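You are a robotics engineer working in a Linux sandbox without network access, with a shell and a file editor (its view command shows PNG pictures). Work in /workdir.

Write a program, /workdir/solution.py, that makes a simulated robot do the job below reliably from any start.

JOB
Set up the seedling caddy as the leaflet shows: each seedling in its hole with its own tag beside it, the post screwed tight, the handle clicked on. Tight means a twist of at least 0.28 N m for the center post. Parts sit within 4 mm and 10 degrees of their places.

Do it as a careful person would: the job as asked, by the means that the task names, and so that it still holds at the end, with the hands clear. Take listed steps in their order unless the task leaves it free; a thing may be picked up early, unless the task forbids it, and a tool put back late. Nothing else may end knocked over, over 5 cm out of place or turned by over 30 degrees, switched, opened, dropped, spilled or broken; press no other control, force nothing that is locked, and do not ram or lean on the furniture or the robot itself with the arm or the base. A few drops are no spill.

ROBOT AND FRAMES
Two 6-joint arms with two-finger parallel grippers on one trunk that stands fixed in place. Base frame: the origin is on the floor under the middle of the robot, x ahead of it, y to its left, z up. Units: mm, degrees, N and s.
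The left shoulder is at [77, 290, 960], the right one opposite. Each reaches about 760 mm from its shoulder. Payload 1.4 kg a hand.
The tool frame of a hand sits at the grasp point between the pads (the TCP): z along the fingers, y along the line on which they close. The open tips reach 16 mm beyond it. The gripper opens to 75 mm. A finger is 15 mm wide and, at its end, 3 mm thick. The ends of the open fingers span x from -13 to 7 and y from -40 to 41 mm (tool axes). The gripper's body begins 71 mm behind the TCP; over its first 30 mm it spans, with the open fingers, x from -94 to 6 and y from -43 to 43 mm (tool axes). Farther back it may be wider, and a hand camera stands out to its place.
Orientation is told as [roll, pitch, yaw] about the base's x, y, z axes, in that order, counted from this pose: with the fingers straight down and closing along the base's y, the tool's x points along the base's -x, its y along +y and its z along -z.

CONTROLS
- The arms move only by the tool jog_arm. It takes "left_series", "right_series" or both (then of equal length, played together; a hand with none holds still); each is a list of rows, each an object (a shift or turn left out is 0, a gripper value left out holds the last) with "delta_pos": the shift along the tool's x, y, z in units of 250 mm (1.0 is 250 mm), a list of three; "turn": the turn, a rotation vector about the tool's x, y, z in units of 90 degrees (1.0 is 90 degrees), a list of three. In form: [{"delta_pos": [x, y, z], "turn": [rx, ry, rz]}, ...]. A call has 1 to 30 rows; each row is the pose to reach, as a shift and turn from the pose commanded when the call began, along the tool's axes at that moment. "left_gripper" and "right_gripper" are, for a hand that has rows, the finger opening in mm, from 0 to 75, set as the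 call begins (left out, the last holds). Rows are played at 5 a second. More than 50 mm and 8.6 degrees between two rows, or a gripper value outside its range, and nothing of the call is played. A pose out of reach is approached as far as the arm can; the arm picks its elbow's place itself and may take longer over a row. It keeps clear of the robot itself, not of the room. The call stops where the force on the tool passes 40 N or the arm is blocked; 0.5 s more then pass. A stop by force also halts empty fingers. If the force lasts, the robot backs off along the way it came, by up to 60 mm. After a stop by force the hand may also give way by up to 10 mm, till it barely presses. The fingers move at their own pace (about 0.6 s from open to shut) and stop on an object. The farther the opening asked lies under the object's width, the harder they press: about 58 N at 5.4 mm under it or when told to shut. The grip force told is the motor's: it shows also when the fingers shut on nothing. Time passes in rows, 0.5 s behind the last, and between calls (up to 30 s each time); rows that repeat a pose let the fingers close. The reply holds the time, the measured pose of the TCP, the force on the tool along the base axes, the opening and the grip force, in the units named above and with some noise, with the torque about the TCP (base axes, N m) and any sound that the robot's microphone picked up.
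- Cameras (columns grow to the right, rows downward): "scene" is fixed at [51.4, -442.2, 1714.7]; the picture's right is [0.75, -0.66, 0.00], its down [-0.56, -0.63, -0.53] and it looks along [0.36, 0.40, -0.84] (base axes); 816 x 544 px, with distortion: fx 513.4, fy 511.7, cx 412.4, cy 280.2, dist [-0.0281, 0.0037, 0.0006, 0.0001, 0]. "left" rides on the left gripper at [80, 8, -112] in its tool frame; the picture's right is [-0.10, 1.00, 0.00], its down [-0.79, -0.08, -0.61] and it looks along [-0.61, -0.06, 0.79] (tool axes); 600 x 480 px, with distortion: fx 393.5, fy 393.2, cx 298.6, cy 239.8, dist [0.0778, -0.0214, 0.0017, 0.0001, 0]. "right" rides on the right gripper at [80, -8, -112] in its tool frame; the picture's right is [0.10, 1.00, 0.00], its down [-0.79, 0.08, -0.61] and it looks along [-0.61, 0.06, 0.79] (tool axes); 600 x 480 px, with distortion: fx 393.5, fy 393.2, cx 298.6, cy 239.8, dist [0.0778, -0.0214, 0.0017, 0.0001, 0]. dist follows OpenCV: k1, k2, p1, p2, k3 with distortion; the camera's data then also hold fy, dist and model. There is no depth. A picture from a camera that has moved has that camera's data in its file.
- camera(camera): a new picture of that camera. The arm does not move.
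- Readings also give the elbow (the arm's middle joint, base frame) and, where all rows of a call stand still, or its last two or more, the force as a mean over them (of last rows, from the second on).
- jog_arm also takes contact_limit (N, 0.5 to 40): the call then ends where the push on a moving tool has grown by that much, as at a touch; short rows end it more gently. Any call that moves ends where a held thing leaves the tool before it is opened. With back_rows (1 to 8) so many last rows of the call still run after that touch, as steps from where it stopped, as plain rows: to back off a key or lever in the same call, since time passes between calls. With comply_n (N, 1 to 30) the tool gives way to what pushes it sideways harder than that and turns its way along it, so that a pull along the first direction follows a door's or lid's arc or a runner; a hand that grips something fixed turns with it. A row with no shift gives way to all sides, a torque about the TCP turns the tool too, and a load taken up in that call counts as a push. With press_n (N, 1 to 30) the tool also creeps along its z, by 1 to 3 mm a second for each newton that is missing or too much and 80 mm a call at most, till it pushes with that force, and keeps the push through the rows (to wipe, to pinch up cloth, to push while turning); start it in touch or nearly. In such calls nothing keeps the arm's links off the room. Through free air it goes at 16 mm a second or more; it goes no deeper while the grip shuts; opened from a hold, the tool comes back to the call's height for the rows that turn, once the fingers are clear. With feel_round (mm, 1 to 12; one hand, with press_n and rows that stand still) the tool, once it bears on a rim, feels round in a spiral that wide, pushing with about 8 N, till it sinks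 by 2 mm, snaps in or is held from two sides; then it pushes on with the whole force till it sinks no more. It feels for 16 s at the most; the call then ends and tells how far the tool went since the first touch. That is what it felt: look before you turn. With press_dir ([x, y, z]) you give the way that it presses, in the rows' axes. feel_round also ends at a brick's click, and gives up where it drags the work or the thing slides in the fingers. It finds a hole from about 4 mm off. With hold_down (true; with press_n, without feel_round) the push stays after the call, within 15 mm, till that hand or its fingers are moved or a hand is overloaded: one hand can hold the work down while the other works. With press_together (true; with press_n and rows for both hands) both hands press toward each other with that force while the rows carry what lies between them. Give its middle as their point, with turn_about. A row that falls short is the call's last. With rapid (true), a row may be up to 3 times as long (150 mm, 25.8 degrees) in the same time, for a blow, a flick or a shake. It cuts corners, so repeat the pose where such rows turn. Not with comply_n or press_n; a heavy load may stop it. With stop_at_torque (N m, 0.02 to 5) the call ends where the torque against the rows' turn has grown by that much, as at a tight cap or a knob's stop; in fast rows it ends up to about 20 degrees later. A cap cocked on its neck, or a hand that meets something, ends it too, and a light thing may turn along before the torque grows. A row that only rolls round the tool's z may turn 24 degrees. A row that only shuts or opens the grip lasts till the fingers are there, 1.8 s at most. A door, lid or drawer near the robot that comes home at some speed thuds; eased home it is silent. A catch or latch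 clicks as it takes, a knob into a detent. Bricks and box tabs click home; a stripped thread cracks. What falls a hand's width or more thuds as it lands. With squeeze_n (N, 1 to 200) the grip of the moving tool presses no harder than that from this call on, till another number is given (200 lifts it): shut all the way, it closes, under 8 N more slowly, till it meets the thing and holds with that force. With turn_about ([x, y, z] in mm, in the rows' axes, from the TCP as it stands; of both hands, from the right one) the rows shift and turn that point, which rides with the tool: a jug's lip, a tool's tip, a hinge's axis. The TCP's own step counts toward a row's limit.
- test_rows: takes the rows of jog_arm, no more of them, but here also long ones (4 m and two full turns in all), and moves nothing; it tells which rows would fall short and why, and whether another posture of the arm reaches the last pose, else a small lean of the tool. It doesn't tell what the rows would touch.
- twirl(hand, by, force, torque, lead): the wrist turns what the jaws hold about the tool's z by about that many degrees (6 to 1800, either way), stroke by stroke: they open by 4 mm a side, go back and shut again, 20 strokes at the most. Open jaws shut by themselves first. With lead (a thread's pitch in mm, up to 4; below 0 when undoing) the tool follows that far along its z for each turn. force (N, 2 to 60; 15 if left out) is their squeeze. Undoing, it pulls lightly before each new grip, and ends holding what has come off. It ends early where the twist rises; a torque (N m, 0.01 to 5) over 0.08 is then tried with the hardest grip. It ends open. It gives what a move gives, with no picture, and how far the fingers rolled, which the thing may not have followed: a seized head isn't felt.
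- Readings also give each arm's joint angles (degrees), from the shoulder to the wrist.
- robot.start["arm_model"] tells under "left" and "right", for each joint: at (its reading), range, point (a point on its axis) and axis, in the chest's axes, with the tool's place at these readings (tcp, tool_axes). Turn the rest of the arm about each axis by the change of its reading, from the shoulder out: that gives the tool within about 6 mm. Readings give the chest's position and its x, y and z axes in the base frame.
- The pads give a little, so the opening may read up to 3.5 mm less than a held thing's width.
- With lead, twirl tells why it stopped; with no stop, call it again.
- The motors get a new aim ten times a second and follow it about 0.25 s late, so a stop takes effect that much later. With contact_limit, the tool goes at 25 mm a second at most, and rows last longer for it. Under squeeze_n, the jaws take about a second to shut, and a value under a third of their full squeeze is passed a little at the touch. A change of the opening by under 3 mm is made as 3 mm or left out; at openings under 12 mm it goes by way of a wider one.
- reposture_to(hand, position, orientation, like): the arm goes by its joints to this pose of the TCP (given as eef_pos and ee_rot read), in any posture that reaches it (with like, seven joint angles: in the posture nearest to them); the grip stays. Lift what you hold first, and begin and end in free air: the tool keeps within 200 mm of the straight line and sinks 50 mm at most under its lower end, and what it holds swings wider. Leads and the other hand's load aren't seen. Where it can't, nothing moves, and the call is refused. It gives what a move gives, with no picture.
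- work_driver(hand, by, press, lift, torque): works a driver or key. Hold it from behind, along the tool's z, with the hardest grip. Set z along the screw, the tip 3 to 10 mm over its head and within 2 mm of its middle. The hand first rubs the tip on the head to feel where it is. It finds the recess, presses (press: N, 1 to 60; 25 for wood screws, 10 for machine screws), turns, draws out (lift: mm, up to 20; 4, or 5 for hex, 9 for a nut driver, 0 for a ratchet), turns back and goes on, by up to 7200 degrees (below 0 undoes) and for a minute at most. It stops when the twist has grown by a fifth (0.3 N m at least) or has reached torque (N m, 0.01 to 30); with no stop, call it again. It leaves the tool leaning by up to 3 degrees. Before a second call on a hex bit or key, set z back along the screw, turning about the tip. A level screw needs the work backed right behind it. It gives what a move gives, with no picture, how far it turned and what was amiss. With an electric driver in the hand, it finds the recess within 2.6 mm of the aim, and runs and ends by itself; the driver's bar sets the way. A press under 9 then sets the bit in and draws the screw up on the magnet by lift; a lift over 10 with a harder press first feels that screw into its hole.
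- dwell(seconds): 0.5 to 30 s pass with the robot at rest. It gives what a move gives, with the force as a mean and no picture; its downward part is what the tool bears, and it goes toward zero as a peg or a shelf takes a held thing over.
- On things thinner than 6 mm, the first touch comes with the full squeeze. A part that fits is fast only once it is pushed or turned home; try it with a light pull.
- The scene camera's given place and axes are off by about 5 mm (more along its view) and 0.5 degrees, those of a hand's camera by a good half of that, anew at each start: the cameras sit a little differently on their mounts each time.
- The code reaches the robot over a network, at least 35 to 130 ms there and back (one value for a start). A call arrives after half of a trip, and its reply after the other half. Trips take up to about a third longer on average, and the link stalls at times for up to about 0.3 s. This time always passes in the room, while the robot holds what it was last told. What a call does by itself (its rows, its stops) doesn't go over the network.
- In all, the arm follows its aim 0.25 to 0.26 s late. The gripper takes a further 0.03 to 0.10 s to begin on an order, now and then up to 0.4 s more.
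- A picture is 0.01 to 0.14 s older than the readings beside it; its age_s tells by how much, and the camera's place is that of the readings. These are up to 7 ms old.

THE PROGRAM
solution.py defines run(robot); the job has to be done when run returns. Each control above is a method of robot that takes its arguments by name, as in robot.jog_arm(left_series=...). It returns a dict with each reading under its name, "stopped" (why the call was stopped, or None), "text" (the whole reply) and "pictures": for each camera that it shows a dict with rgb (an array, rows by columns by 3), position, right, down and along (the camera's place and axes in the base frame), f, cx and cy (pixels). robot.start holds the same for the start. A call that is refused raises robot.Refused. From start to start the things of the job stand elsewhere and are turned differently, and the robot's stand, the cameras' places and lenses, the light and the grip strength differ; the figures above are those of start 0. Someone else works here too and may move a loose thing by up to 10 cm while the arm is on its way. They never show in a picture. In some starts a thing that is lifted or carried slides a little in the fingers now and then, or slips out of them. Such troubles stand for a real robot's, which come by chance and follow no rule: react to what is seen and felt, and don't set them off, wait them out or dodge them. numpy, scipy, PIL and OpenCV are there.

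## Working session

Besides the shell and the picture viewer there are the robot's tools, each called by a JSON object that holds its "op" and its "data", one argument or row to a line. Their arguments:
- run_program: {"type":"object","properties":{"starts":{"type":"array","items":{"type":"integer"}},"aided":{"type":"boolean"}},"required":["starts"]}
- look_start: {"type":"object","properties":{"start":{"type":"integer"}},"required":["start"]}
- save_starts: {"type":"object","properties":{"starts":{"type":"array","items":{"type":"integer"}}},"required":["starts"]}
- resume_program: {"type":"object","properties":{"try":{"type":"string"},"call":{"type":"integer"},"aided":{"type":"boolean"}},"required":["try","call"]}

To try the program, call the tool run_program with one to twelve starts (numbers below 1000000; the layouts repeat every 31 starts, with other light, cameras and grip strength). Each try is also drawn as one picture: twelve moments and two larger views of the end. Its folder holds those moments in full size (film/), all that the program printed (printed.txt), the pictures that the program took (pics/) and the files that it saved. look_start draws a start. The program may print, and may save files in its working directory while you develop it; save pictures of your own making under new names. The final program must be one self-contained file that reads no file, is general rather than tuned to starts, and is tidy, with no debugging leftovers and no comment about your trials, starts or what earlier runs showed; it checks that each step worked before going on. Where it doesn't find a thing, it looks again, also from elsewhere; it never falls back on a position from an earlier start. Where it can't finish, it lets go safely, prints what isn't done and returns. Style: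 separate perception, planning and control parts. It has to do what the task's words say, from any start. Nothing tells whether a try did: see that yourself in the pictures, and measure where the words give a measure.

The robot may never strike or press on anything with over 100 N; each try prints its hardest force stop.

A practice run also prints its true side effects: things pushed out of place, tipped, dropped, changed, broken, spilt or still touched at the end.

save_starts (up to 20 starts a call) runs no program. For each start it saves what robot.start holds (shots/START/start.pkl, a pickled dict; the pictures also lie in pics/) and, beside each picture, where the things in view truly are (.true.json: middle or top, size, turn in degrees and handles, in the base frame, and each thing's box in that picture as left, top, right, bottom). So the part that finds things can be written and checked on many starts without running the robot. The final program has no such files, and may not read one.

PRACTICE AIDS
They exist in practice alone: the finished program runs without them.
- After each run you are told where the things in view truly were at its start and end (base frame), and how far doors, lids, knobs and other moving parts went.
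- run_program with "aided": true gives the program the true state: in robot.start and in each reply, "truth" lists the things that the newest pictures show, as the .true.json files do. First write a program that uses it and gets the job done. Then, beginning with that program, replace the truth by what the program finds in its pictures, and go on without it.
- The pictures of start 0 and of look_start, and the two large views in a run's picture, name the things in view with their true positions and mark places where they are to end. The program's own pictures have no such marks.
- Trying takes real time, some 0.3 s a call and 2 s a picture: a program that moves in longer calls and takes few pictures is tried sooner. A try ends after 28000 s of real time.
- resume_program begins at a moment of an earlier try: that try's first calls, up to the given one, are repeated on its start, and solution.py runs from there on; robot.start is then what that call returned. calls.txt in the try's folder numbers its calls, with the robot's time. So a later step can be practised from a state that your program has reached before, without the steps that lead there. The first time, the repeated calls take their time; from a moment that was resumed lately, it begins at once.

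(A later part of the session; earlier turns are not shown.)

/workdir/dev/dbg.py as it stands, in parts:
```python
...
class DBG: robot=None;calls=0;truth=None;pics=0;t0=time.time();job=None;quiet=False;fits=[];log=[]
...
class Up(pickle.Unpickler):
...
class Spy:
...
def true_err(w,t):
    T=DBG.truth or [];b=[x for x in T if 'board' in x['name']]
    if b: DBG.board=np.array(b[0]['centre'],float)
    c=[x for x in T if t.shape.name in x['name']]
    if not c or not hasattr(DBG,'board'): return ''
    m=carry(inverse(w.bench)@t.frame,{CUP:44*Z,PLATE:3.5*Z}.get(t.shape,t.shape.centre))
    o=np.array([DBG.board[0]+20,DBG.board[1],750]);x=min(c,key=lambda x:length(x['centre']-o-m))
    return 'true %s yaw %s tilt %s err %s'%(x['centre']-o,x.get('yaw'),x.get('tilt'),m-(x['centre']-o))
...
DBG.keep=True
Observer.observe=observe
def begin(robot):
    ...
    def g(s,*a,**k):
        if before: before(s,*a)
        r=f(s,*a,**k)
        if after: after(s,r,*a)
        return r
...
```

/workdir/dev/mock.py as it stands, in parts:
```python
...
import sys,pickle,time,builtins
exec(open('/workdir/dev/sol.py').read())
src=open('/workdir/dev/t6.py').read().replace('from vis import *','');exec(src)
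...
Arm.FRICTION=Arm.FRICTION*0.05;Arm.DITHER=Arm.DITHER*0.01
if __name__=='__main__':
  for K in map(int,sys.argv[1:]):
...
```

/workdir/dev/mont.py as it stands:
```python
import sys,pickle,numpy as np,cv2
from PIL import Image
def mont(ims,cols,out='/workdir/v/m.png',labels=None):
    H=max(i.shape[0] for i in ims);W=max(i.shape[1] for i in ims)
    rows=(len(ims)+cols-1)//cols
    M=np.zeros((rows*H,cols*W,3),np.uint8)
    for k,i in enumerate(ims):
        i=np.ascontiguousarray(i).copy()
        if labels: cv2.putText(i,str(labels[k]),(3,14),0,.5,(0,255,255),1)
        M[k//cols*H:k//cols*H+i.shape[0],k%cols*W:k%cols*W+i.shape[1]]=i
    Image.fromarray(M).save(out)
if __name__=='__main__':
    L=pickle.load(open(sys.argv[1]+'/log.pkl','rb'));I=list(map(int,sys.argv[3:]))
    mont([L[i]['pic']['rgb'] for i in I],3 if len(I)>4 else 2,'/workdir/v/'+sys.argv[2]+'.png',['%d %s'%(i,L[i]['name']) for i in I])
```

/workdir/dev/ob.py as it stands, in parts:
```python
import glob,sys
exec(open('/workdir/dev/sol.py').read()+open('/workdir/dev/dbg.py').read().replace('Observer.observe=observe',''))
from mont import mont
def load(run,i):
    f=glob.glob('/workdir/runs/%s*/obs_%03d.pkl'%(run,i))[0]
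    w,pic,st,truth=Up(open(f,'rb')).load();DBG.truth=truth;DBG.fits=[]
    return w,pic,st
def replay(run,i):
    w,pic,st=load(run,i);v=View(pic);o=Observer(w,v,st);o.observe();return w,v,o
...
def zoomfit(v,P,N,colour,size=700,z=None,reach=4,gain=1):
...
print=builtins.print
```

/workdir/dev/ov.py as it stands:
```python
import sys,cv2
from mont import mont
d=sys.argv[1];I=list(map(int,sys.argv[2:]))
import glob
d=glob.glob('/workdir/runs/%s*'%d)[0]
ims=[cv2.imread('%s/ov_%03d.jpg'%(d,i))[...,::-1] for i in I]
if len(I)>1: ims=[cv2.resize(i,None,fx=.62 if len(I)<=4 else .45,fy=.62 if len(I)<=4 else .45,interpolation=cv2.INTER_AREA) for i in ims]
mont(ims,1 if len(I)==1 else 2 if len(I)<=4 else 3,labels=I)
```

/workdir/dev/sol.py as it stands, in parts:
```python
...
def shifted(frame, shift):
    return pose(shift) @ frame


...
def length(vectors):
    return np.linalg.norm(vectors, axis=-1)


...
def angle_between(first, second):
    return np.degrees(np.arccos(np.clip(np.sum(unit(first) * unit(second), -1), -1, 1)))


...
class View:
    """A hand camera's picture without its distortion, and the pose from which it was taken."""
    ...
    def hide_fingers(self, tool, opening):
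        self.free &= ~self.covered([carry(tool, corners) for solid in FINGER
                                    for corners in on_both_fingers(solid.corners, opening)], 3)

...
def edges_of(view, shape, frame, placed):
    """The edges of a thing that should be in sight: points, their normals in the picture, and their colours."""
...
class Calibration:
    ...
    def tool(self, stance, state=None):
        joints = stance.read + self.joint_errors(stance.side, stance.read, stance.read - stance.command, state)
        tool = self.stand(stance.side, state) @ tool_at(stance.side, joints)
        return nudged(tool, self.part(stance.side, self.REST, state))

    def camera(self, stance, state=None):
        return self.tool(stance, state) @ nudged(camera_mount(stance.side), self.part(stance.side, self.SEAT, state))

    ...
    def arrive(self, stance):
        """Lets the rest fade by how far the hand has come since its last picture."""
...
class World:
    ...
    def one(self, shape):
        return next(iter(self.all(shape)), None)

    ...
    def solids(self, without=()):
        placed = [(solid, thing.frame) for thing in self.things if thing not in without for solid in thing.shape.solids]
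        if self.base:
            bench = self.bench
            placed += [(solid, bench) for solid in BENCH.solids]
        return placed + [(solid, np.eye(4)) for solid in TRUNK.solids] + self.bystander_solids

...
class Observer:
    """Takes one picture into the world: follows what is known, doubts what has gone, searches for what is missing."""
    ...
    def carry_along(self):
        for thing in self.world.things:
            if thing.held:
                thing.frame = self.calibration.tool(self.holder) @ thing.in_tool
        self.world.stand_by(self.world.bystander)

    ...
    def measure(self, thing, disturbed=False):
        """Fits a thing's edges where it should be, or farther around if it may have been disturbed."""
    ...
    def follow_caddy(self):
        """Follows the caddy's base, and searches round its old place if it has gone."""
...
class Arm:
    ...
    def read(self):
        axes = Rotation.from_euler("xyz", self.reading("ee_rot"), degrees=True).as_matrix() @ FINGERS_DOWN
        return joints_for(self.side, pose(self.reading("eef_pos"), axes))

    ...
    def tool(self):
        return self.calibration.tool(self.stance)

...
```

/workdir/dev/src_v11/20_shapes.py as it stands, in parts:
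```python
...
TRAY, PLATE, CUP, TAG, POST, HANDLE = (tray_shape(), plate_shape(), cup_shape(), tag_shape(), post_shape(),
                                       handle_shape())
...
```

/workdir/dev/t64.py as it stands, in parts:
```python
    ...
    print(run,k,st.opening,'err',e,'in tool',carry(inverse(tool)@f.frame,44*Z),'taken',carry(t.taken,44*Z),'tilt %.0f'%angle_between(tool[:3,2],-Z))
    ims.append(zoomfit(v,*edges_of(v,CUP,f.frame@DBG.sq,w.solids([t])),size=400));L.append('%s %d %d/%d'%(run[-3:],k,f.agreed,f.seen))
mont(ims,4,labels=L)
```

View /workdir/v/m.png

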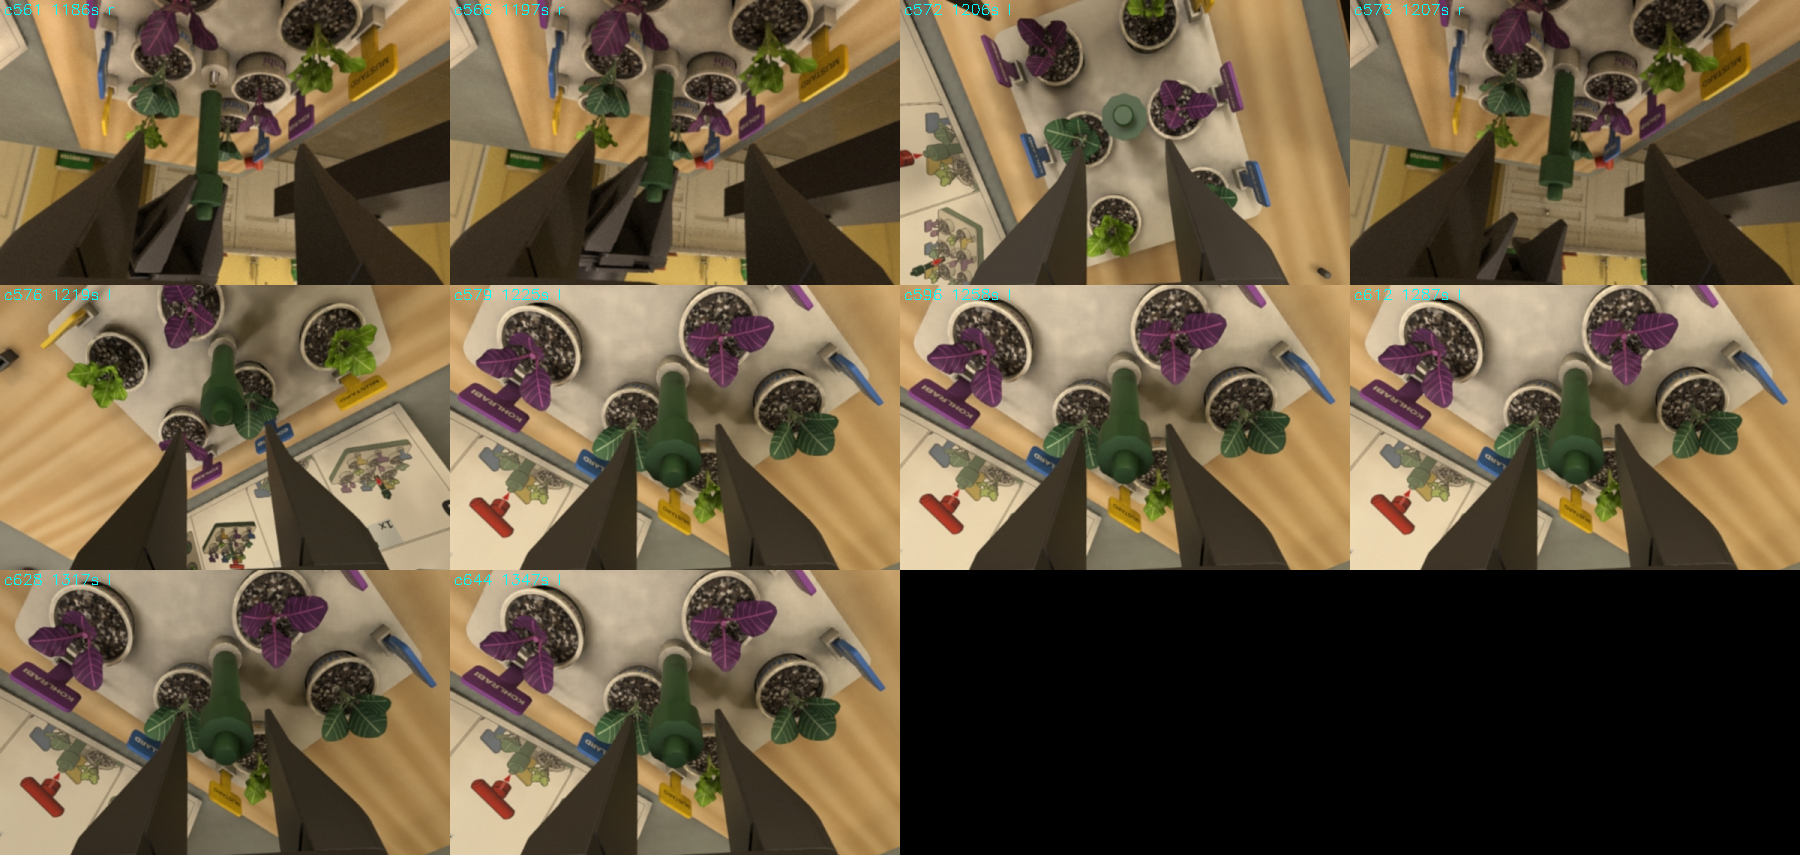

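```bash
cd /workdir; for s in 249 262 263; do echo "== $s"; grep -n -B4 -A2 "post is not where" runs/056_start$s/log.txt | cut -c1-190; done; sed -n '/^POST = /,/^HANDLE/p' dev/src/20_shapes.py | head -50
```

```text
== 249
369-   after post UNSEEN [-63.54 405.84   9.25] yaw 60.0 tilt 87.0 true [-92. 367.  12.] yaw 143.0 tilt 87 err [ 2.   -7.    0.02]
370- pic 147 c535 L 0.4s 16 PlPoSeSeSeSeSeSeTaTaTaTaTaTaHa | pl:89/98 
371- pic 148 c538 L 0.5s 16 Ha | po:26/61 po:29/62 DOUBT post
372- pic 149 c540 L 0.5s 16 Ha | po:25/61 po:27/61 DOUBT post
373:Trouble: the post is not where it was
374- pic 150 c546 L 0.4s 16 PlPoSeSeSeSeSeSeTaTaTaTaTaTaHa | pl:77/94 se:15/23 se:15/23 
375- pic 151 c549 L 0.1s 16 PoHa |  
== 262
273-     down [-1.11 -2.29 -0.12] [1.6, 0.9, 3.7]
274- pic 109 c443 L 0.1s 16 HaPo |  
275-   after post seen [-65.95 344.6    8.75] yaw 60.2 tilt 85.1 true [-92. 300.  12.] yaw -21.0 tilt 86 err [-0.65 -0.96  1.27]
276- pic 110 c445 L 0.2s 16 Ha | po:37/62 po:31/59 
277:Trouble: the post is not where it was
278- pic 111 c451 L 0.3s 16 PlSeSeSeSeSeSeTaTaTaTaTaTaHaPo | pl:102/116 
279- pic 112 c454 L 0.3s 16 Ha | po:5/46 po:8/47 DOUBT post
280- pic 113 c456 L 0.2s 16 Ha | po:7/43 po:11/45 DOUBT post
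281:Trouble: the post is not where it was
282- pic 114 c462 L 0.2s 16 PlSeSeSeSeSeSeTaTaTaTaTaTaHaPo | pl:94/113 
283- pic 115 c465 L 0.1s 16 HaPo |  
== 263
290-     down [-0.36 -1.25  0.88] [2.9, 0.3, 3.4]
291- pic 115 c445 L 0.1s 16 PoHa |  
292-   after post seen [ -4.82 345.84   8.57] yaw 62.1 tilt 85.0 true [-31. 301.  12.] yaw -20.0 tilt 86 err [-0.11 -0.95  1.19]
293- pic 116 c447 L 0.2s 16 Ha | po:29/61 po:30/61 
294:Trouble: the post is not where it was
295- pic 117 c453 L 0.4s 16 PlPoSeSeSeSeSeSeTaTaTaTaTaTa | pl:90/101 
296- pic 118 c456 L 0.3s 16 Ha | po:19/51 po:22/51 DOUBT post
297- pic 119 c458 L 0.3s 16 Ha | po:19/51 po:18/52 DOUBT post
298:Trouble: the post is not where it was
299- pic 120 c464 L 0.3s 16 PlPoSeSeSeSeSeSeTaTaTaTaTaTa | pl:86/96 
300- pic 121 c467 L 0.1s 16 Po |  
```

```bash
cd /workdir/dev/src; sed -n 1,368p 40_perception.py
```

```text
# ---------------------------------------------------------------------------------------------------
# Perception: colours give a thing's rough pose, its edges the exact one
# ---------------------------------------------------------------------------------------------------

RAIL_ROW = 368
EDGE_NOISE, COMMON_NOISE = 0.9, 0.7
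EDGE_ON = 0.25  # a thin thing that shows less of its face cannot be measured
THINNING = 0.5  # pixels by which blur eats into a dark, vivid thing


def step_up(values, edge, width=0.08):
    return np.clip(0.5 + (values - edge) / (2 * width), 0, 1)


def colour_share(colour, rgb):
    """How much (0 to 1) pixels look like a colour, whatever the light."""
    if colour == "tag":
        return np.maximum.reduce([colour_share(name, rgb) for name in TAG.kind_colours])
    if colour == "leaf":
        return np.maximum.reduce([colour_share(name, rgb) for name in CUP.kind_colours])
    if colour == "vivid":
        return np.maximum.reduce([colour_share(name, rgb) for name in ("tag", "leaf", "red")])
    red, green, blue = np.moveaxis(np.log(np.maximum(rgb, 0) + 6), -1, 0)
    over_red, over_green = green - red, blue - green
    if colour == "green":
        return step_up(over_red, 0.11, 0.06) * step_up(-over_green, 0.05)
    if colour == "sage":
        return step_up(over_red, 0.11, 0.06) * step_up(-over_green, 0.05) * step_up(over_green, -0.72)
    if colour == "lime":
        return step_up(over_red, -0.02, 0.04) * step_up(-over_green, 0.72)
    if colour == "yellow":
        return step_up(over_red, -0.55) * step_up(-over_red, 0.02, 0.04) * step_up(-over_green, 0.95, 0.15)
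    if colour == "blue":
        hue = step_up(over_red + over_green, -0.05, 0.3) * step_up(over_green, -0.25) * step_up(over_red, -0.15)
        return hue * step_up(-red, -5.1)
    if colour == "purple":
        return step_up(-over_red, 0.27) * step_up(over_green, -0.08)
    return step_up(-over_red, 0.72) * step_up(-over_green, -0.1)


def is_edge_of(colour, inner, outer):
    """Whether the colours just inside and just outside suit an edge of a face of this colour."""
    if colour == "pale":
        return (inner[..., 2] > 1.07 * outer[..., 2] + 2) & (colour_share("vivid", inner) < 0.5)
    if colour == "shaded":
        return length(inner - outer) > 0.08 * length(inner) + 3
    if colour == "finger":
        return (outer.sum(-1) > 1.3 * inner.sum(-1)) & (inner.max(-1) < 125)
    if colour == "rim":
        return (inner[..., 1] > 1.07 * outer[..., 1]) & (colour_share("green", inner) > 0.5)
    if colour == "dusky":
        return is_edge_of("green", inner, outer) | is_edge_of("finger", inner, outer)
    if colour == "steel":
        return is_edge_of("green", outer, inner)
    if colour == "green":
        inside, outside = ((side[..., 1] + 6) / (np.maximum(side[..., 0], 0) + 6) for side in (inner, outer))
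        return (inside > 1.02) & (inside > 1.12 * outside) & (outside < 1.15)
    if colour == "red":
        inside, outside = ((side[..., 0] + 6) / (np.maximum(side[..., 1], 0) + 6) for side in (inner, outer))
        return (inside > 1.45) & (inside > 1.25 * outside) & (outside < 1.7)
    inside = colour_share(colour, inner)
    return (inside > 0.45) & (colour_share(colour, outer) < inside - 0.4)


class View:
    """A hand camera's picture without its distortion, and the pose from which it was taken."""

    def __init__(self, picture):
        self.lens = np.array([[picture["f"], 0, picture["cx"]], [0, picture["fy"], picture["cy"]], [0, 0, 1]])
        self.size = np.array(picture["rgb"].shape[1::-1])
        columns, rows = cv2.initUndistortRectifyMap(self.lens, np.array(picture["dist"], float), None, self.lens,
                                                    tuple(self.size), cv2.CV_32FC1)
        flat = cv2.remap(picture["rgb"].astype(np.float32), columns, rows, cv2.INTER_LANCZOS4,
                         borderMode=cv2.BORDER_REPLICATE)
        self.rgb = cv2.GaussianBlur(flat, (0, 0), 0.7)
        self.free = (columns > 2) & (columns < self.size[0] - 3) & (rows > 2) & (rows < RAIL_ROW)
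        self.free[[0, 1, -1]] = self.free[:, [0, 1, -2, -1]] = False
        self.frame = np.eye(4)
        self.shares = {}

    @property
    def eye(self):
        return self.frame[:3, 3]

    def rays(self, points):
        return (points - self.eye) @ (self.frame[:3, :3] @ self.lens.T)

    def pixels(self, points):
        rays = self.rays(points)
        return np.where(rays[..., 2:] > 10, rays[..., :2] / np.maximum(rays[..., 2:], 10), -1e4)

    def pick(self, image, pixels):
        cells = np.clip(pixels + 0.5, 0, self.size - 1).astype(np.int32)
        return image[cells[..., 1], cells[..., 0]]

    def shows(self, points):
        return self.pick(self.free, self.pixels(points))

    def covered(self, point_sets, margin=0):
        """The pixels within the outlines of convex sets of points."""
        mask = np.zeros(self.free.shape, np.uint8)
        for points in point_sets:
            pixels = self.pixels(points[self.rays(points)[:, 2] > 10])
            if len(pixels) > 2:
                cv2.fillConvexPoly(mask, cv2.convexHull(np.round(pixels * 8).astype(np.int32)), 1, shift=3)
        return cv2.dilate(mask, np.ones((2 * margin + 1,) * 2)) > 0

    def hide_fingers(self, tool, opening):
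        self.free &= ~self.covered([carry(tool, corners) for solid in FINGER
                                    for corners in on_both_fingers(solid.corners, opening)], 3)

    def contrast(self):
        """The log of each pixel's blue against that of its surroundings."""
        blue, free = np.log(np.maximum(self.rgb[..., 2], 0) + 10), self.free.astype(np.float32)
        around = cv2.blur(cv2.blur(blue * free, (51, 51)), (51, 51))
        return blue - around / np.maximum(cv2.blur(cv2.blur(free, (51, 51)), (51, 51)), 1e-3)

    def share(self, colour):
        if colour not in self.shares:
            if colour == "any":
                share = np.ones(self.free.shape)
            elif colour in ("pale", "plain"):
                share = step_up(self.contrast(), 0.02 if colour == "pale" else -0.5, 0.12) * (1 - self.share("vivid"))
            elif colour == "soil":
                share = step_up(-cv2.medianBlur(self.contrast(), 5), 0.2, 0.12)
                share = np.where(self.share("vivid") > 0.5, 0.4, share)
            else:
                share = colour_share(colour, self.rgb)
            self.shares[colour] = share.astype(np.float32)
        return self.shares[colour]


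def blocked(eye, points, placed, beyond=False):
    """Which points lie behind one of the placed solids; with beyond, also those in front of one."""
    hit = np.zeros(len(points), bool)
    ways, distances = unit(points - eye), length(points - eye)
    for solid, frame in placed:
        near = np.flatnonzero(~hit & (length(np.cross(ways, carry(frame, solid.centre) - eye)) < solid.radius))
        if not near.size:
            continue
        heights = solid.planes[:, :3] @ carry(inverse(frame), eye) + solid.planes[:, 3] + (-0.6 if beyond else 0.3)
        rates = ways[near] @ frame[:3, :3] @ solid.planes[:, :3].T
        crossings = -heights / np.where(np.abs(rates) < 1e-9, 1e-9, rates)
        enters = np.where(rates < 0, crossings, 0).max(1)
        leaves = np.where(rates >= 0, crossings, np.inf).min(1)
        hit[near] = (enters < leaves) & (beyond | (enters < distances[near] - 1))
    return hit


def perpendicular(vectors):
    return unit(np.stack([vectors[..., 1], -vectors[..., 0]], -1))


def outline_of(view, corners, spacing):
    """Points on the outline of a convex solid, and the outline's normals in the picture."""
    pixels = view.pixels(corners)
    if pixels.min() < -3000:
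        return np.zeros((0, 3)), np.zeros((0, 2))
    order = cv2.convexHull(pixels.astype(np.float32), returnPoints=False)[:, 0]
    following = np.roll(order, -1)
    steps = pixels[following] - pixels[order]
    marks = np.concatenate([[0], np.cumsum(length(steps))])
    along = np.arange(spacing / 2, marks[-1], spacing)
    index = np.searchsorted(marks, along) - 1
    shares = ((along - marks[index]) / length(steps[index]))[:, None]
    return corners[order[index]] * (1 - shares) + corners[following[index]] * shares, perpendicular(steps[index])


def creases_of(view, creases, frame, own):
    """Points on the edges of a thing's level faces that it does not hide itself, and their normals."""
    points, ways, up = carry(frame, creases[:, :3]), creases[:, 3:6] @ frame[:3, :3].T, frame[:3, 2]
    toward, pixels = unit(view.eye - points), view.pixels(points)
    normals = perpendicular(view.pixels(points + 0.1 * np.cross(up, ways)) - pixels)
    normals *= np.sign(np.sum(normals * (view.pixels(points + 0.1 * ways) - pixels), 1))[:, None]
    facing = (creases[:, 6] == 0) | (np.sum(toward * ways, 1) * creases[:, 6] > 0.03) & (up[2] > 0.6)
    counts = facing & (toward @ up > 0.2) & ~blocked(view.eye, points + 0.3 * up, own)
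    return points[counts], normals[counts]


def edges_of(view, shape, frame, placed):
    """The edges of a thing that should be in sight: points, their normals in the picture, and their colours."""
    own = [(solid, frame) for solid in shape.solids if not solid.soft]
    to_eye = view.eye - carry(frame, shape.centre)
    in_hand = length(to_eye) < 175
    parts = []
    for colour, creases in shape.creases.items():
        faint = (creases[:, 6] != 0) & in_hand & (shape is CUP)
        parts.append((*creases_of(view, creases[~faint], frame, own), colour))
    from_above = angle_between(to_eye, Z) < 60 and not in_hand
    slim = shape.thin and abs(frame[:3, 0] @ unit(to_eye)) < 0.6
    for solid in shape.solids:
        shaded = solid.colour == "pale" and frame[2, 2] > 0.6
        if solid.colour and not solid.soft and not (shaded and from_above):
            points, normals = outline_of(view, carry(frame, solid.corners), 2.5 if slim else 4.0)
            alike = [pair for pair in own + placed if pair[0] is not solid and solid.blends_with(pair[0])]
            free = ~blocked(view.eye, points, alike, beyond=True)
            colour = "shaded" if shaded else "dusky" if in_hand and shape is POST else solid.colour
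            parts.append((points[free], normals[free], colour))
    points, normals = (np.vstack([part[column] for part in parts]) for column in (0, 1))
    colours = np.repeat([part[2] for part in parts], [len(part[0]) for part in parts])
    pixels = view.pixels(points)
    seen = view.pick(view.free, pixels + normals) & view.pick(view.free, pixels - 2 * normals)
    seen &= (colours != "pale") | (view.pick(view.share("vivid"), pixels - 2 * normals) < 0.5)
    if shape.thin:
        seen &= abs(frame[:3, 0] @ unit(to_eye)) > EDGE_ON
    seen[seen] = ~blocked(view.eye, points[seen], placed)
    return points[seen], normals[seen], colours[seen]


def finger_edges(view, tool, opening):
    counts = (14, 10, 1, 4, 16)
    runs = [np.linspace(start, end, count + 2)[1:-1] for start, end, count in zip(FINGER_EDGE, FINGER_EDGE[1:], counts)]
    ahead = np.vstack(runs) + 0.01 * np.repeat(np.diff(FINGER_EDGE, axis=0), counts, 0)
    points, ahead = (carry(tool, on_both_fingers(row, opening).reshape(-1, 3)) for row in (np.vstack(runs), ahead))
    normals = perpendicular(view.pixels(ahead) - view.pixels(points)) * np.repeat([-1, 1], sum(counts))[:, None]
    seen = view.shows(points)
    return points[seen], normals[seen], np.full(seen.sum(), "finger")


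def nearest_edges(view, pixels, normals, reach, colours):
    """How far along each normal a suitable edge lies, and whether there is one."""
    offsets = np.arange(-np.ceil(reach.max()) - 2.5, np.ceil(reach.max()) + 2.6, 0.5)
    lines = pixels[:, None] + offsets[:, None] * normals[:, None]
    profiles = sum(cv2.remap(view.rgb, (lines + aside * perpendicular(normals)[:, None]).astype(np.float32), None,
                             cv2.INTER_LINEAR, borderMode=cv2.BORDER_REPLICATE) for aside in (-1.2, 0, 1.2)) / 3
    inner, outer, offsets = profiles[:, 3:-5], profiles[:, 5:-3], offsets[5:-5]
    # The cross product of two colours is blind to shadows.
    by_brightness = np.isin(colours, ("pale", "shaded", "rim", "finger"))[:, None]
    slopes = np.where(by_brightness, length(inner - outer), length(np.cross(inner, outer)) / 25)
    before, here, after = slopes[:, :-2], slopes[:, 1:-1], slopes[:, 2:]
    suitable = (here >= before) & (here > after) & (here > 2.5) & (np.abs(offsets) <= reach[:, None])
    suitable &= view.pick(view.free, lines[:, 5:-5])
    for colour in set(colours):
        peaks = suitable & (colours == colour)[:, None]
        suitable[peaks] = is_edge_of(colour, profiles[:, 1:-9][peaks], profiles[:, 9:-1][peaks])
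    merits = suitable * np.sqrt(here) * np.exp(-0.5 * (offsets / (0.8 * reach[:, None] + 0.01)) ** 2)
    best = (np.arange(len(pixels)), merits.argmax(1))
    between = 0.25 * (before - after)[best] / np.minimum((before - 2 * here + after)[best], -1e-6)
    return offsets[best[1]] + np.clip(between, -0.25, 0.25), suitable[best]


@dataclass
class Fit:
    """A pose from edges, what the picture alone tells of it, and how many edge points were in sight and agreed."""
    frame: np.ndarray
    spread: np.ndarray
    information: np.ndarray
    pull: np.ndarray
    seen: int
    agreed: int

    @property
    def quality(self):
        return self.agreed / max(self.seen, 1)

    @property
    def merit(self):
        return self.agreed * self.quality

    @property
    def holds(self):
        return self.agreed >= 16 and self.quality > 0.6 or self.agreed >= 10 and self.quality > 0.85


def fit_edges(view, edges, expected, spread, start, widest):
    """Moves a pose, within its expected spread, till the edges that `edges` gives for it meet those of the picture."""
    frame, stiffness = expected if start is None else start, np.linalg.inv(spread)
    fit = Fit(expected, spread, np.zeros((6, 6)), np.zeros(6), 0, 0)
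    for limit in [*np.geomspace(widest, 2, int(2.5 * np.log(widest))), 2]:
        points, normals, colours = edges(frame)
        if len(points) < 8:
            break
        pixels, arms = view.pixels(points), points - frame[:3, 3]
        slopes = np.column_stack([np.sum((view.pixels(points + 0.1 * way) - pixels) * normals, 1) * 10
                                  for way in (X, Y, Z)])
        slopes = np.hstack([slopes, np.radians(np.cross(arms, slopes))])
        reach = np.clip(3 * np.sqrt(np.einsum("ni,ij,nj->n", slopes, spread, slopes)), 2, limit)
        reach[colours == "rim"] *= limit < 7
        offsets, found = nearest_edges(view, pixels, normals, reach, colours)
        offsets += THINNING * np.isin(colours, ("tag", "red"))
        drift, move, gaps = change_between(expected, frame), np.zeros(6), offsets
        for scale in (limit / 2, limit / 3, max(limit / 5, 0.6)):
            weights = found / (1 + (gaps / scale) ** 2) / max(EDGE_NOISE, scale / 2) ** 2
            # All edges may lie a little too far in or out together, which must not be taken for nearness.
            shares = weights / (weights.sum() + COMMON_NOISE ** -2)
            weighted = (slopes - shares @ slopes) * weights[:, None]
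            information, pull = weighted.T @ slopes, weighted.T @ offsets
            move = np.linalg.solve(information + stiffness, pull - stiffness @ drift)
            gaps = offsets - slopes @ move
            gaps -= np.clip(shares @ gaps, -COMMON_NOISE, COMMON_NOISE)
        frame = nudged(frame, move)
        fit = Fit(frame, np.linalg.inv(information + stiffness), information, pull - information @ move, len(points),
                  int(np.sum(found & (np.abs(gaps) < 1.2))))
    return fit


def fit_shape(view, shape, placed, expected, spread, start=None, squash=np.eye(4)):
    return fit_edges(view, lambda frame: edges_of(view, shape, frame @ squash, placed), expected, spread, start,
                     {TRAY: 50, PLATE: 24}.get(shape, 12))


class Matcher:
    """Scores many poses of a shape by the colours at the places where its patches would show."""

    def __init__(self, view, unexplained=True):
        self.view, self.maps, self.open = view, {}, view.free & unexplained

    def votes(self, colour, points):
        if colour not in self.maps:
            self.maps[colour] = cv2.blur((2 * self.view.share(colour) - 1) * self.open, (3, 3))
        return self.view.pick(self.maps[colour], self.view.pixels(points))

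    def score(self, patches, frames):
        """From -1 to 1; what is out of sight counts nothing."""
        total, weight = 0.0, 0.0
        for patch in patches:
            points = carry(frames, patch.spots[:, :3])
            normals = patch.spots[:, 3:] @ np.swapaxes(frames[:, :3, :3], 1, 2)
            facing = np.sum(normals * unit(self.view.eye - frames[:, None, :3, 3]), -1)
            areas = np.maximum(facing, 0) + ~patch.spots[:, 3:].any(1)
            parts = [(patch.sign, points, areas)]
            if patch.rimmed:
                margin = 0.018 * length(self.view.eye - frames[:, None, :3, 3])[..., None]
                parts.append((-1, points + margin * normals, np.maximum(0.35 - np.abs(facing), 0)))
            for sign, places, shares in parts:
                mean = np.sum(self.votes(patch.colour, places) * shares, 1) / np.maximum(shares.sum(1), 0.5)
                total, weight = total + sign * patch.weight * mean, weight + patch.weight
        return total / weight

    def climb(self, patches, frame, spread, rounds=6):
        """The best pose near a first guess, and its score."""
        random, root = np.random.default_rng(1), np.linalg.cholesky(spread)
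        for scale in np.geomspace(1, 0.15, rounds):
            changes = np.vstack([np.zeros(6), scale * random.normal(size=(90, 6)) @ root.T])
            scores = self.score(patches, nudged(frame, changes))
            frame = nudged(frame, changes[np.argsort(-scores)[:5]].mean(0))
        return frame, self.score(patches, frame[None])[0]

    def search(self, shape, rest, places, count):
        """The best poses of a shape that rests on one of the places, well apart from each other."""
        round_from_above = rest.tilt == 0 and shape.period == 0
        yaws = np.zeros(1) if round_from_above else np.arange(0, 360 if rest.tilt else shape.period, 12.0)
        poses = shape.resting(rest.tilt, yaws)
        keys = carry(poses, np.array(rest.key, float))
        places = places[self.votes(rest.key_colour, places + keys[0, 2] * Z) > 0.2]
        if not len(places):
            return []
        poses[:, :2, 3] -= keys[:, :2]
        frames = (pose(places)[:, None] @ poses).reshape(-1, 4, 4)
        sparse = [replace(patch, spots=patch.spots[::max(1, len(patch.spots) // 60)]) for patch in rest.patches]
        scores = np.concatenate([self.score(sparse, frames[i:i + 2000]) for i in range(0, len(frames), 2000)])
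        found, middles = [], carry(frames, shape.centre)
        while len(found) < count and scores.max() > 0.12:
            best = scores.argmax()
            found.append(self.climb(rest.patches, frames[best], spread_of((4, 4, 2), (2, 2, 7))))
            same_way = frames[:, :3, 2] @ frames[best, :3, 2] > 0
            scores[same_way & (length(middles - middles[best]) < 0.7 * shape.radius)] = -1
        return found


def kind_votes(view, shape, frame, placed):
    """How much of each kind's colour shows on a tag or a plant."""
    points = carry(frame, shape.kind_spots)
    points = points[view.shows(points) & ~blocked(view.eye, points, placed)]
    votes = np.array([view.pick(view.share(colour), view.pixels(points)).sum() for colour in shape.kind_colours])
    return votes / len(shape.kind_spots)
```

```bash
cd /workdir/dev; cat > t80.py <<'E'
from ob import *
ims=[];L=[]
for run,i in (('056_start249',148),('056_start262',110),('056_start262',112),('056_start263',116),('056_start263',118),('056_start263',121)):
    w,v,o=replay(run,i);t=w.one(POST)
    fs=[f for tt,f in DBG.fits if tt.shape is POST]
    f=fs[-1]
    ims.append(zoomfit(v,*edges_of(v,POST,f.frame,w.solids([t])),size=560));L.append('%s %d %d/%d'%(run[-3:],i,f.agreed,f.seen))
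    print(run,i,[(x.agreed,x.seen) for x in fs],np.sqrt(np.diag(t.spread)),t.tilt,angle_between(f.frame[:3,2],Z),true_err(w,t))
mont(ims,3,labels=L)
E
python3 t80.py; grep -n "POST" src/20_shapes.py | head -20
```

```text
056_start249 148 [(26, 61), (29, 62)] [1.71 1.68 1.79 1.95 2.27 1.65] 86.64337174849402 86.58102838176896 true [-92. 367.  12.] yaw 143.0 tilt 87 err [ 0.07 -0.31 -0.98]
056_start262 110 [(37, 62), (31, 59)] [1.61 1.64 1.65 1.8  2.22 1.5 ] 85.11003583545646 84.99971166562405 true [-92. 300.  12.] yaw -21.0 tilt 86 err [-0.65 -0.96  1.27]
056_start262 112 [(5, 46), (8, 47)] [1.66 1.6  1.73 2.11 2.51 1.64] 85.6192221210045 82.90981128602972 true [-92. 300.  12.] yaw -21.0 tilt 86 err [-0.51 -0.89  0.42]
056_start263 116 [(29, 61), (30, 61)] [1.61 1.65 1.66 1.8  2.22 1.5 ] 85.00058215881873 84.00833027613676 true [-31. 301.  12.] yaw -20.0 tilt 86 err [-0.11 -0.95  1.19]
056_start263 118 [(19, 51), (22, 51)] [1.69 1.66 1.75 1.97 2.49 1.61] 85.44835271513718 85.59705955204923 true [-31. 301.  12.] yaw -20.0 tilt 86 err [-0.18  0.2  -0.24]
056_start263 121 [(59, 71)] [1.75 1.79 1.6  1.99 2.7  1.51] 85.39131764818565 85.39131764818565 true [-31. 301.  12.] yaw -20.0 tilt 86 err [ 0.63 -0.67 -0.31]
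10:POST_GRIP, POST_SHOULDER, POST_TOP = 82.0, 94.0, 106.0
269:    head = Solid(lathe((9, 70), (13.2, 74), (13.2, POST_SHOULDER)), "green")
270:    spigot = Solid(lathe((6, POST_SHOULDER), (6, POST_TOP - 1.2), (4.8, POST_TOP)), "green")
274:    grasps, *spares = (grips(axes, (POST_GRIP + along) * Z, 6) for along in (0, -7, 7))
302:TRAY, PLATE, CUP, TAG, POST, HANDLE = (tray_shape(), plate_shape(), cup_shape(), tag_shape(), post_shape(),
```

View /workdir/v/m.png

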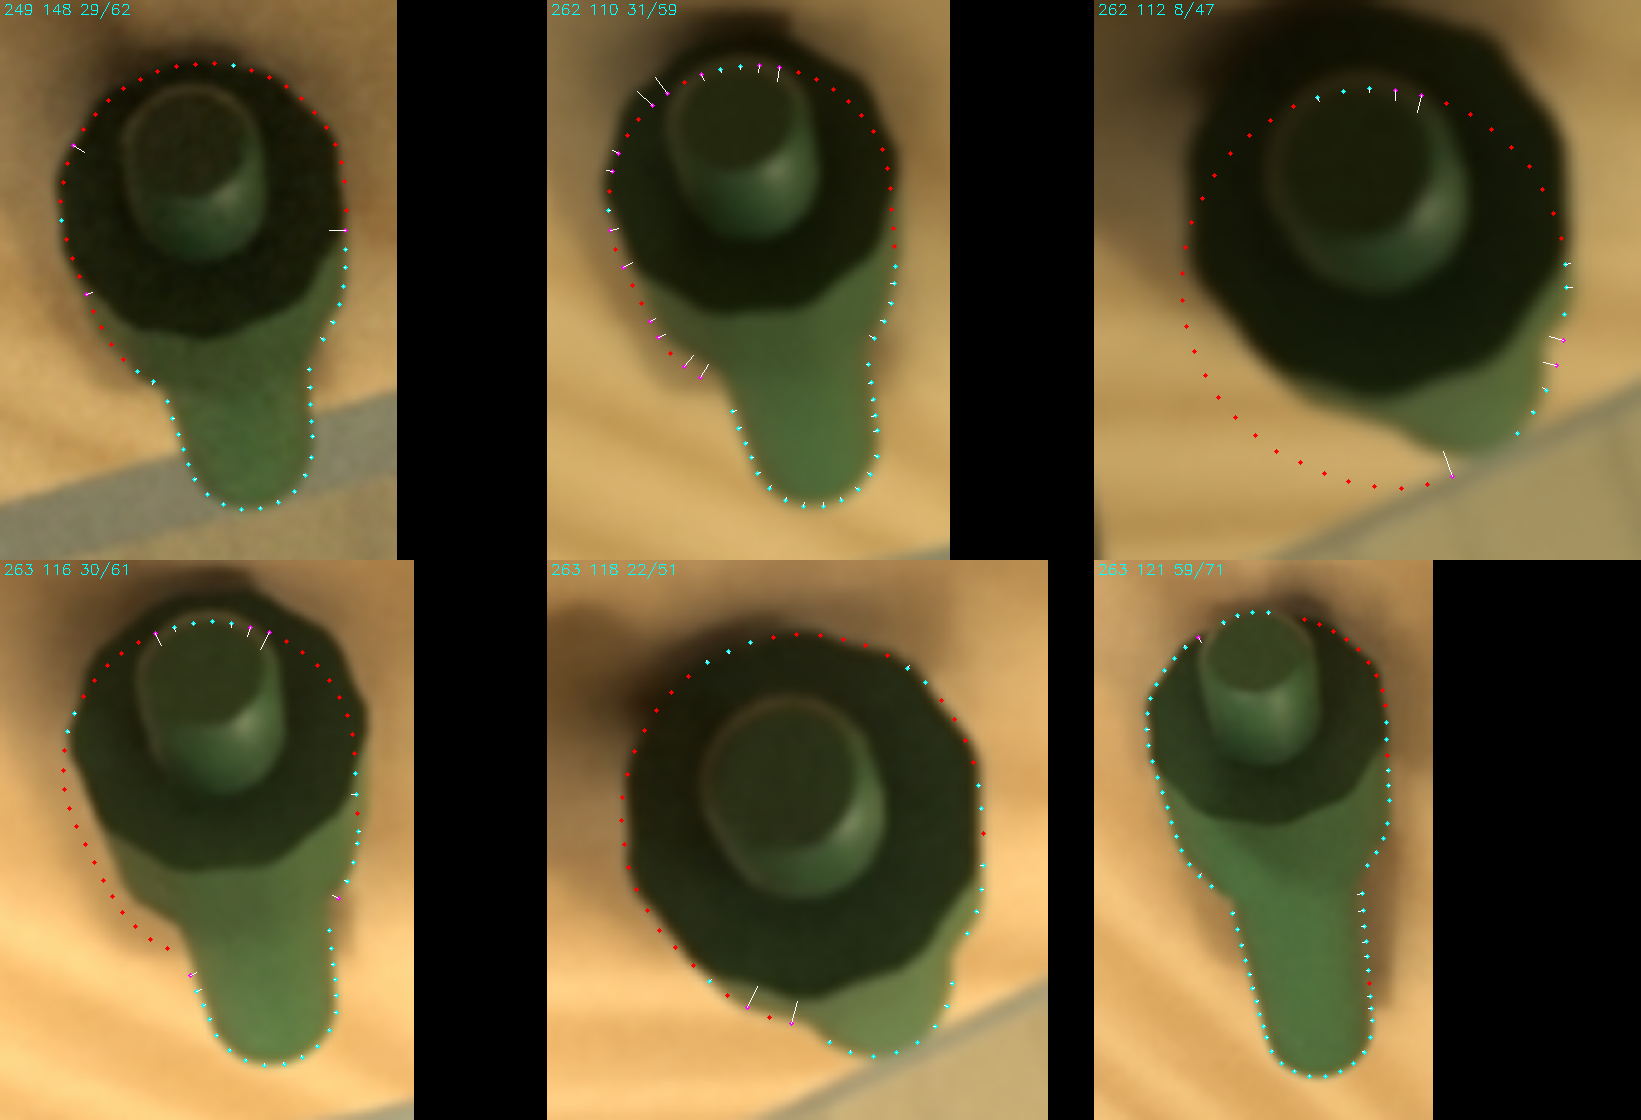

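```bash
cd /workdir/dev; cat > t81.py <<'E'
import sys,glob,re
from multiprocessing import Pool
src=open('/workdir/dev/sol.py').read().replace('"dusky" if in_hand and shape is POST else','"dusky" if length(to_eye) < DUSK[0] and shape is POST else')
DUSK=[175]
exec(src+open('/workdir/dev/dbg.py').read().replace('Observer.observe=observe',''))
print=builtins.print
def one(f):
    out=[]
    for d in (175,260,1000):
        DUSK[0]=d
        w,pic,st,truth=Up(open(f,'rb')).load();DBG.truth=truth;DBG.fits=[]
        t=w.one(POST)
        if t is None or t.held or t.doubted: return None
        v=View(pic);o=Observer(w,v,st)
        o.calibration.arrive(st);v.frame=o.calibration.camera(st);o.carry_along();v.hide_fingers(o.calibration.tool(st),st.opening);o.follow_caddy()
        dist=length(v.eye-t.middle)
        fit=o.measure(t)
        if fit.seen<20: return None
        fr=t.frame.copy();fake=[]
        for s in ((45,0,0),(-45,0,0),(0,45,0),(0,-45,0)):
            t.frame=shifted(fr,s);g=o.measure(t,True);fake.append(g.quality if g.agreed>=16 and length((g.frame-fr)[:3,3])>15 else 0)
        t.frame=fit.frame;e=true_err(w,t);e=np.array(re.findall(r'err \[(.*)\]',e)[0].split(),float) if e else np.full(3,np.nan)
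        out.append((fit.quality,length(e),max(fake),*fit.frame[:3,3]))
    return f,dist,t.tilt,np.array(out)
if __name__=='__main__':
    fs=sorted(glob.glob('/workdir/runs/056_start*/obs_*.pkl'))
    R=[r for r in Pool(8).map(one,fs,8) if r]
    pickle.dump(R,open('/tmp/t81.pkl','wb'))
    for name,sel in (('lying near',lambda r:r[2]>45 and r[1]<260),('lying far',lambda r:r[2]>45 and r[1]>=260),('upright near',lambda r:r[2]<=45 and r[1]<260),('upright far',lambda r:r[2]<=45 and r[1]>=260)):
        A=np.array([r[3] for r in R if sel(r)]);print(name,len(A))
        for k in range(3):
            q=A[:,k,0];e=A[:,k,1][q>0.6]
            print('  ',k,'q mean %.2f <0.6: %d'%(q.mean(),(q<=0.6).sum()),'err med %.2f 95%% %.2f'%(np.nanmedian(e),np.nanpercentile(e,95)),'fake>0.6: %d'%(A[:,k,2]>0.6).sum(),'fake>.45: %d'%(A[:,k,2]>0.45).sum())
E
nproc; time OMP_NUM_THREADS=1 OPENBLAS_NUM_THREADS=1 python3 t81.py
```

```text
2
lying near 36
   0 q mean 0.77 <0.6: 10 err med 1.12 95% 1.95 fake>0.6: 3 fake>.45: 8
   1 q mean 0.93 <0.6: 1 err med 1.25 95% 68.81 fake>0.6: 3 fake>.45: 7
   2 q mean 0.93 <0.6: 1 err med 1.25 95% 68.81 fake>0.6: 4 fake>.45: 8
lying far 206
   0 q mean 0.82 <0.6: 31 err med 3.12 95% 158.42 fake>0.6: 116 fake>.45: 121
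   1 q mean 0.82 <0.6: 31 err med 3.12 95% 158.42 fake>0.6: 116 fake>.45: 121
   2 q mean 0.95 <0.6: 0 err med 2.59 95% 158.37 fake>0.6: 130 fake>.45: 144
upright near 207
   0 q mean 0.90 <0.6: 7 err med 49.65 95% 150.70 fake>0.6: 4 fake>.45: 10
   1 q mean 0.95 <0.6: 0 err med 49.61 95% 150.73 fake>0.6: 3 fake>.45: 23
   2 q mean 0.95 <0.6: 0 err med 49.61 95% 150.73 fake>0.6: 3 fake>.45: 23
upright far 85
   0 q mean 0.76 <0.6: 17 err med 1.30 95% 149.96 fake>0.6: 29 fake>.45: 37
   1 q mean 0.76 <0.6: 17 err med 1.30 95% 149.96 fake>0.6: 29 fake>.45: 38
   2 q mean 0.95 <0.6: 0 err med 1.40 95% 150.13 fake>0.6: 35 fake>.45: 42
real	6m33.851s
user	12m36.517s
sys	0m13.183s
```

```bash
cd /workdir; grep -n -B22 -A22 "does not go down" runs/056_start250/log.txt | cut -c1-170
```

```text
43-     down [-0.49 -0.11 -0.62] [3.5, -1.4, 3.2]
44- pic 20 c58 L 0.3s 16 PlSeSeSeSe | pl:237/241 
45-   after plate seen [-0.49 -0.18 30.4 ] yaw 0.6 tilt 0.1 true [-1.  0. 33.] yaw -89.0 tilt 0 err [ 0.5  -0.19  0.9 ]
46-MARK s2 call 58
47-STEP 2 bring the caddy within reach t=112 real 112
48- pic 21 c60 L 0.3s 16 PlSeSeSeSe | pl:258/262 
49-PLAN t=114 plate L cost 0.3 tilt 20>20 az -29>-29 [-45.54   0.73  30.  ] 
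50-   before plate seen [-0.72  0.63 29.94] yaw 0.6 tilt 0.0 true [-1.  0. 33.] yaw -89.0 tilt 0 err [0.28 0.63 0.44]
51- pic 22 c74 L 0.4s 16 PlSeSeSeSe | pl:248/261 
52-   dragged [-45.55   0.19   0.  ]
53-    plate seen [-42.22   2.13  30.05] yaw -1.2 tilt 0.0 true [-42.   2.  33.] yaw -91.0 tilt 0 err [-0.22  0.12  0.55]
54-MARK s3 call 74
55-STEP 3 set a mustard seedling t=144 real 146
56- pic 23 c78 R 0.2s 16 SeSeSe |  
57-PLAN t=157 mustard seedling R cost 4.5 tilt 49>50 az 10>44 [43. 80.  4.] 
58-   before mustard seedling seen [ 108.15 -285.7    -0.5 ] yaw 9.6 tilt 0.8 true [ 109. -286.   45.] yaw -93.0 tilt 0 err [-0.24  0.48 -1.5 ]
59- pic 24 c84 R 0.2s 16 SeSeSe | se:95/102 
60-    width 44.1 5.6 [-2.74 -0.88  0.1   0.99 -1.45 -0.99]
61-   held mustard seedling seen [ 108.1  -287.4    29.91] yaw 9.6 tilt 1.5 true [ 107. -287.   74.] yaw -92.0 tilt 2 err [ 0.73  0.71 -0.11]
62- pic 25 c86 R 0.6s 16 PlSe | pl:60/72 se:75/101 se:76/101 
63-     peck [0. 0.] [2.37 6.38] 20.1 [4.6, 5.3, 2.9]
64- pic 26 c94 R 1.2s 16 Se | pl:30/61 se:12/40 se:30/42 
65:Trouble: the mustard seedling does not go down into its place
66-Trouble: there is no way to bring the mustard seedling to its place
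67- pic 27 c104 R 0.3s 16 SeSeSe | se:53/102 se:51/103 DOUBT mustard seedling
68- pic 28 c107 R 0.4s 16 SeSeSeSe | se:23/77 se:21/76 DOUBT mustard seedling
69- pic 29 c109 R 0.8s 16 PlSeSeSeSe | pl:97/105 se:21/76 se:23/76 DOUBT mustard seedling
70- pic 30 c111 R 0.4s 16 SeSeSeSe | se:22/76 se:20/76 DOUBT mustard seedling
71- pic 31 c113 R 0.6s 16 PlSeSeSeSeSe | pl:50/51 se:20/76 se:22/76 DOUBT mustard seedling
72- pic 32 c115 R 0.3s 16 SeSe | se:23/76 se:23/76 DOUBT mustard seedling
73- pic 33 c117 R 0.1s 16 Se |  DOUBT mustard seedling
74- pic 34 c119 R 0.7s 16 PlSeSeSeSeSeTaTaTaTaTa | pl:13/13 se:8/33 se:9/37 DOUBT mustard seedling
75- pic 35 c121 R 0.8s 16 PlSeSeSeSeSe | pl:207/211 se:19/67 se:13/53 DOUBT mustard seedling
76- pic 36 c123 R 0.5s 16 PlSeSeSeSe | pl:61/68 se:28/76 se:26/76 DOUBT mustard seedling
77- pic 37 c125 R 0.3s 16 SeSeSe | se:22/85 se:20/49 DOUBT mustard seedling
78- pic 38 c127 R 1.1s 16 PlSeSeSeSeSeTaTa | pl:139/152 se:6/40 se:7/41 ta:30/44 DOUBT mustard seedling
79- pic 39 c129 R 0.5s 16 PlSeSeSeSeTaTaTa | pl:16/16 se:26/75 se:17/76 DOUBT mustard seedling
80- pic 40 c131 R 0.2s 16 SeSeSe |  DOUBT mustard seedling
81- pic 41 c133 R 0.2s 16 SeSe | se:8/25 se:9/26 DOUBT mustard seedling
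82- pic 42 c135 R 0.3s 16 SeSeSeSeTa | se:26/76 se:28/76 DOUBT mustard seedling
83- pic 43 c137 R 0.2s 16 SeSe | se:19/40 se:28/55 DOUBT mustard seedling
84- pic 44 c139 R 0.2s 16 SeTa | se:21/77 se:25/60 DOUBT mustard seedling
85- pic 45 c141 R 0.3s 16 SeSeSeSeTaTaTaTa |  DOUBT mustard seedling
86- pic 46 c143 R 1.4s 16 PlSeSeSeTaTaTaTaTaTa | pl:123/132 se:33/108 se:38/105 DOUBT mustard seedling
87- pic 47 c145 R 0.5s 16 PlSeSeSeSeSeTaTaTa | se:26/76 se:25/70 DOUBT mustard seedling
```

```bash
cd /workdir; sed -n 88,125p runs/056_start250/log.txt | cut -c1-170; cd dev; python3 ov.py 056_start250 25 26 27 28
```

```text
 pic 48 c147 R 0.3s 16 SeSe | se:20/76 se:24/76 DOUBT mustard seedling
 pic 49 c149 R 0.5s 16 PlSeSeSe | pl:62/64 se:24/77 se:16/74 DOUBT mustard seedling
 pic 50 c151 R 1.1s 16 PlSeSeSeSeSeTaTa | pl:201/206 se:23/53 se:22/54 DOUBT mustard seedling
 pic 51 c153 R 1.3s 16 PlSeSeSeTaTaTaTaTaTa | pl:252/268 se:36/103 se:39/104 DOUBT mustard seedling
 pic 52 c155 R 1.0s 16 PoPlSeSeTaTa | pl:335/363 se:35/59 se:35/61 DOUBT mustard seedling
 pic 53 c157 R 0.8s 16 PlSeSe | pl:372/380 DOUBT mustard seedling
 pic 54 c159 R 1.1s 16 PlSeSe | pl:189/196 DOUBT mustard seedling
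 pic 55 c163 L 0.4s 16 Pl | pl:94/97 DOUBT mustard seedling
 pic 56 c165 L 0.8s 16 PlSe | pl:318/322 DOUBT mustard seedling
 pic 57 c167 L 0.9s 16 PoPlSeTaHa | pl:311/335 se:11/60 se:14/37 DOUBT mustard seedling
 pic 58 c169 L 0.7s 16 PoPlHa | pl:180/211 DOUBT mustard seedling
 pic 59 c171 L 0.4s 16 Pl | pl:132/138 DOUBT mustard seedling
 pic 60 c173 L 0.1s 16 Pl | pl:18/18 DOUBT mustard seedling
 pic 61 c175 L 0.1s 16  |  DOUBT mustard seedling
 pic 62 c177 L 0.1s 16  |  DOUBT mustard seedling
 pic 63 c179 L 0.4s 16 PoPlHa | pl:67/77 DOUBT mustard seedling
 pic 64 c182 R 0.1s 16 Se |  DOUBT mustard seedling
 pic 65 c184 R 0.2s 16 SeSe |  DOUBT mustard seedling
 pic 66 c186 R 0.2s 16  |  DOUBT mustard seedling
 pic 67 c189 R 0.2s 16 Se |  DOUBT mustard seedling
 pic 68 c192 R 0.5s 16 SeSeSeSeTaSe | se:28/76 se:26/75 
Trouble: there is no way to bring the mustard seedling to its place
 pic 69 c198 R 0.2s 16 SeSeSeSe |  
 pic 70 c201 R 0.3s 16 PlSeSeSeSeSeSe | pl:23/23 
PLAN t=401 mustard seedling R cost 3.7 tilt 15>15 az 41>45 [-43. -80.   4.] STOPOVER
   before mustard seedling seen [   5.01 -373.85    0.06] yaw -3.5 tilt 0.2 true [   4. -375.   45.] yaw -122.0 tilt 0 err [ 1.03  1.31 -0.94]
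 pic 71 c209 R 0.4s 16 PlSeSeSeSe | pl:21/21 se:90/108 
    width 44.8 4.7 [-3.58  0.79  0.01 -0.35  0.01  1.16]
   held mustard seedling seen [   2.7  -372.11   31.05] yaw -4.3 tilt 1.5 true [   2. -374.   76.] yaw -122.0 tilt 1 err [ 1.84  1.86 -0.97]
 pic 72 c211 R 0.2s 16 PoPlSeSe | pl:238/241 se:98/119 
     peck [0. 0.] [-2.35 -0.23] 9.3 [1.2, 1.2, 0.5]
     down [ 1.07  1.36 -1.86] [0.0, 1.3, 1.6]
 pic 73 c219 R 0.5s 16 PoPlSeSe | pl:306/323 
   after mustard seedling seen [-85.99 -78.41   3.59] yaw -1.1 tilt 0.1 true [-88. -79.  49.] yaw -118.0 tilt 0 err [ 1.93  0.59 -1.41]
 pic 74 c221 R 0.2s 16 SeSeSe |  
PLAN t=444 mustard seedling R cost 12.4 tilt 42>43 az 29>-71 [  76.03 -336.36   17.27] STOPOVER
   before mustard seedling seen [  95.46 -289.39   16.54] yaw -164.8 tilt 81.5 true [ 138. -285.   24.] yaw -85.0 tilt 80 err [ 0.61  1.24 -0.95]
 pic 75 c226 R 0.6s 16 Se | se:41/82 se:41/82 
```

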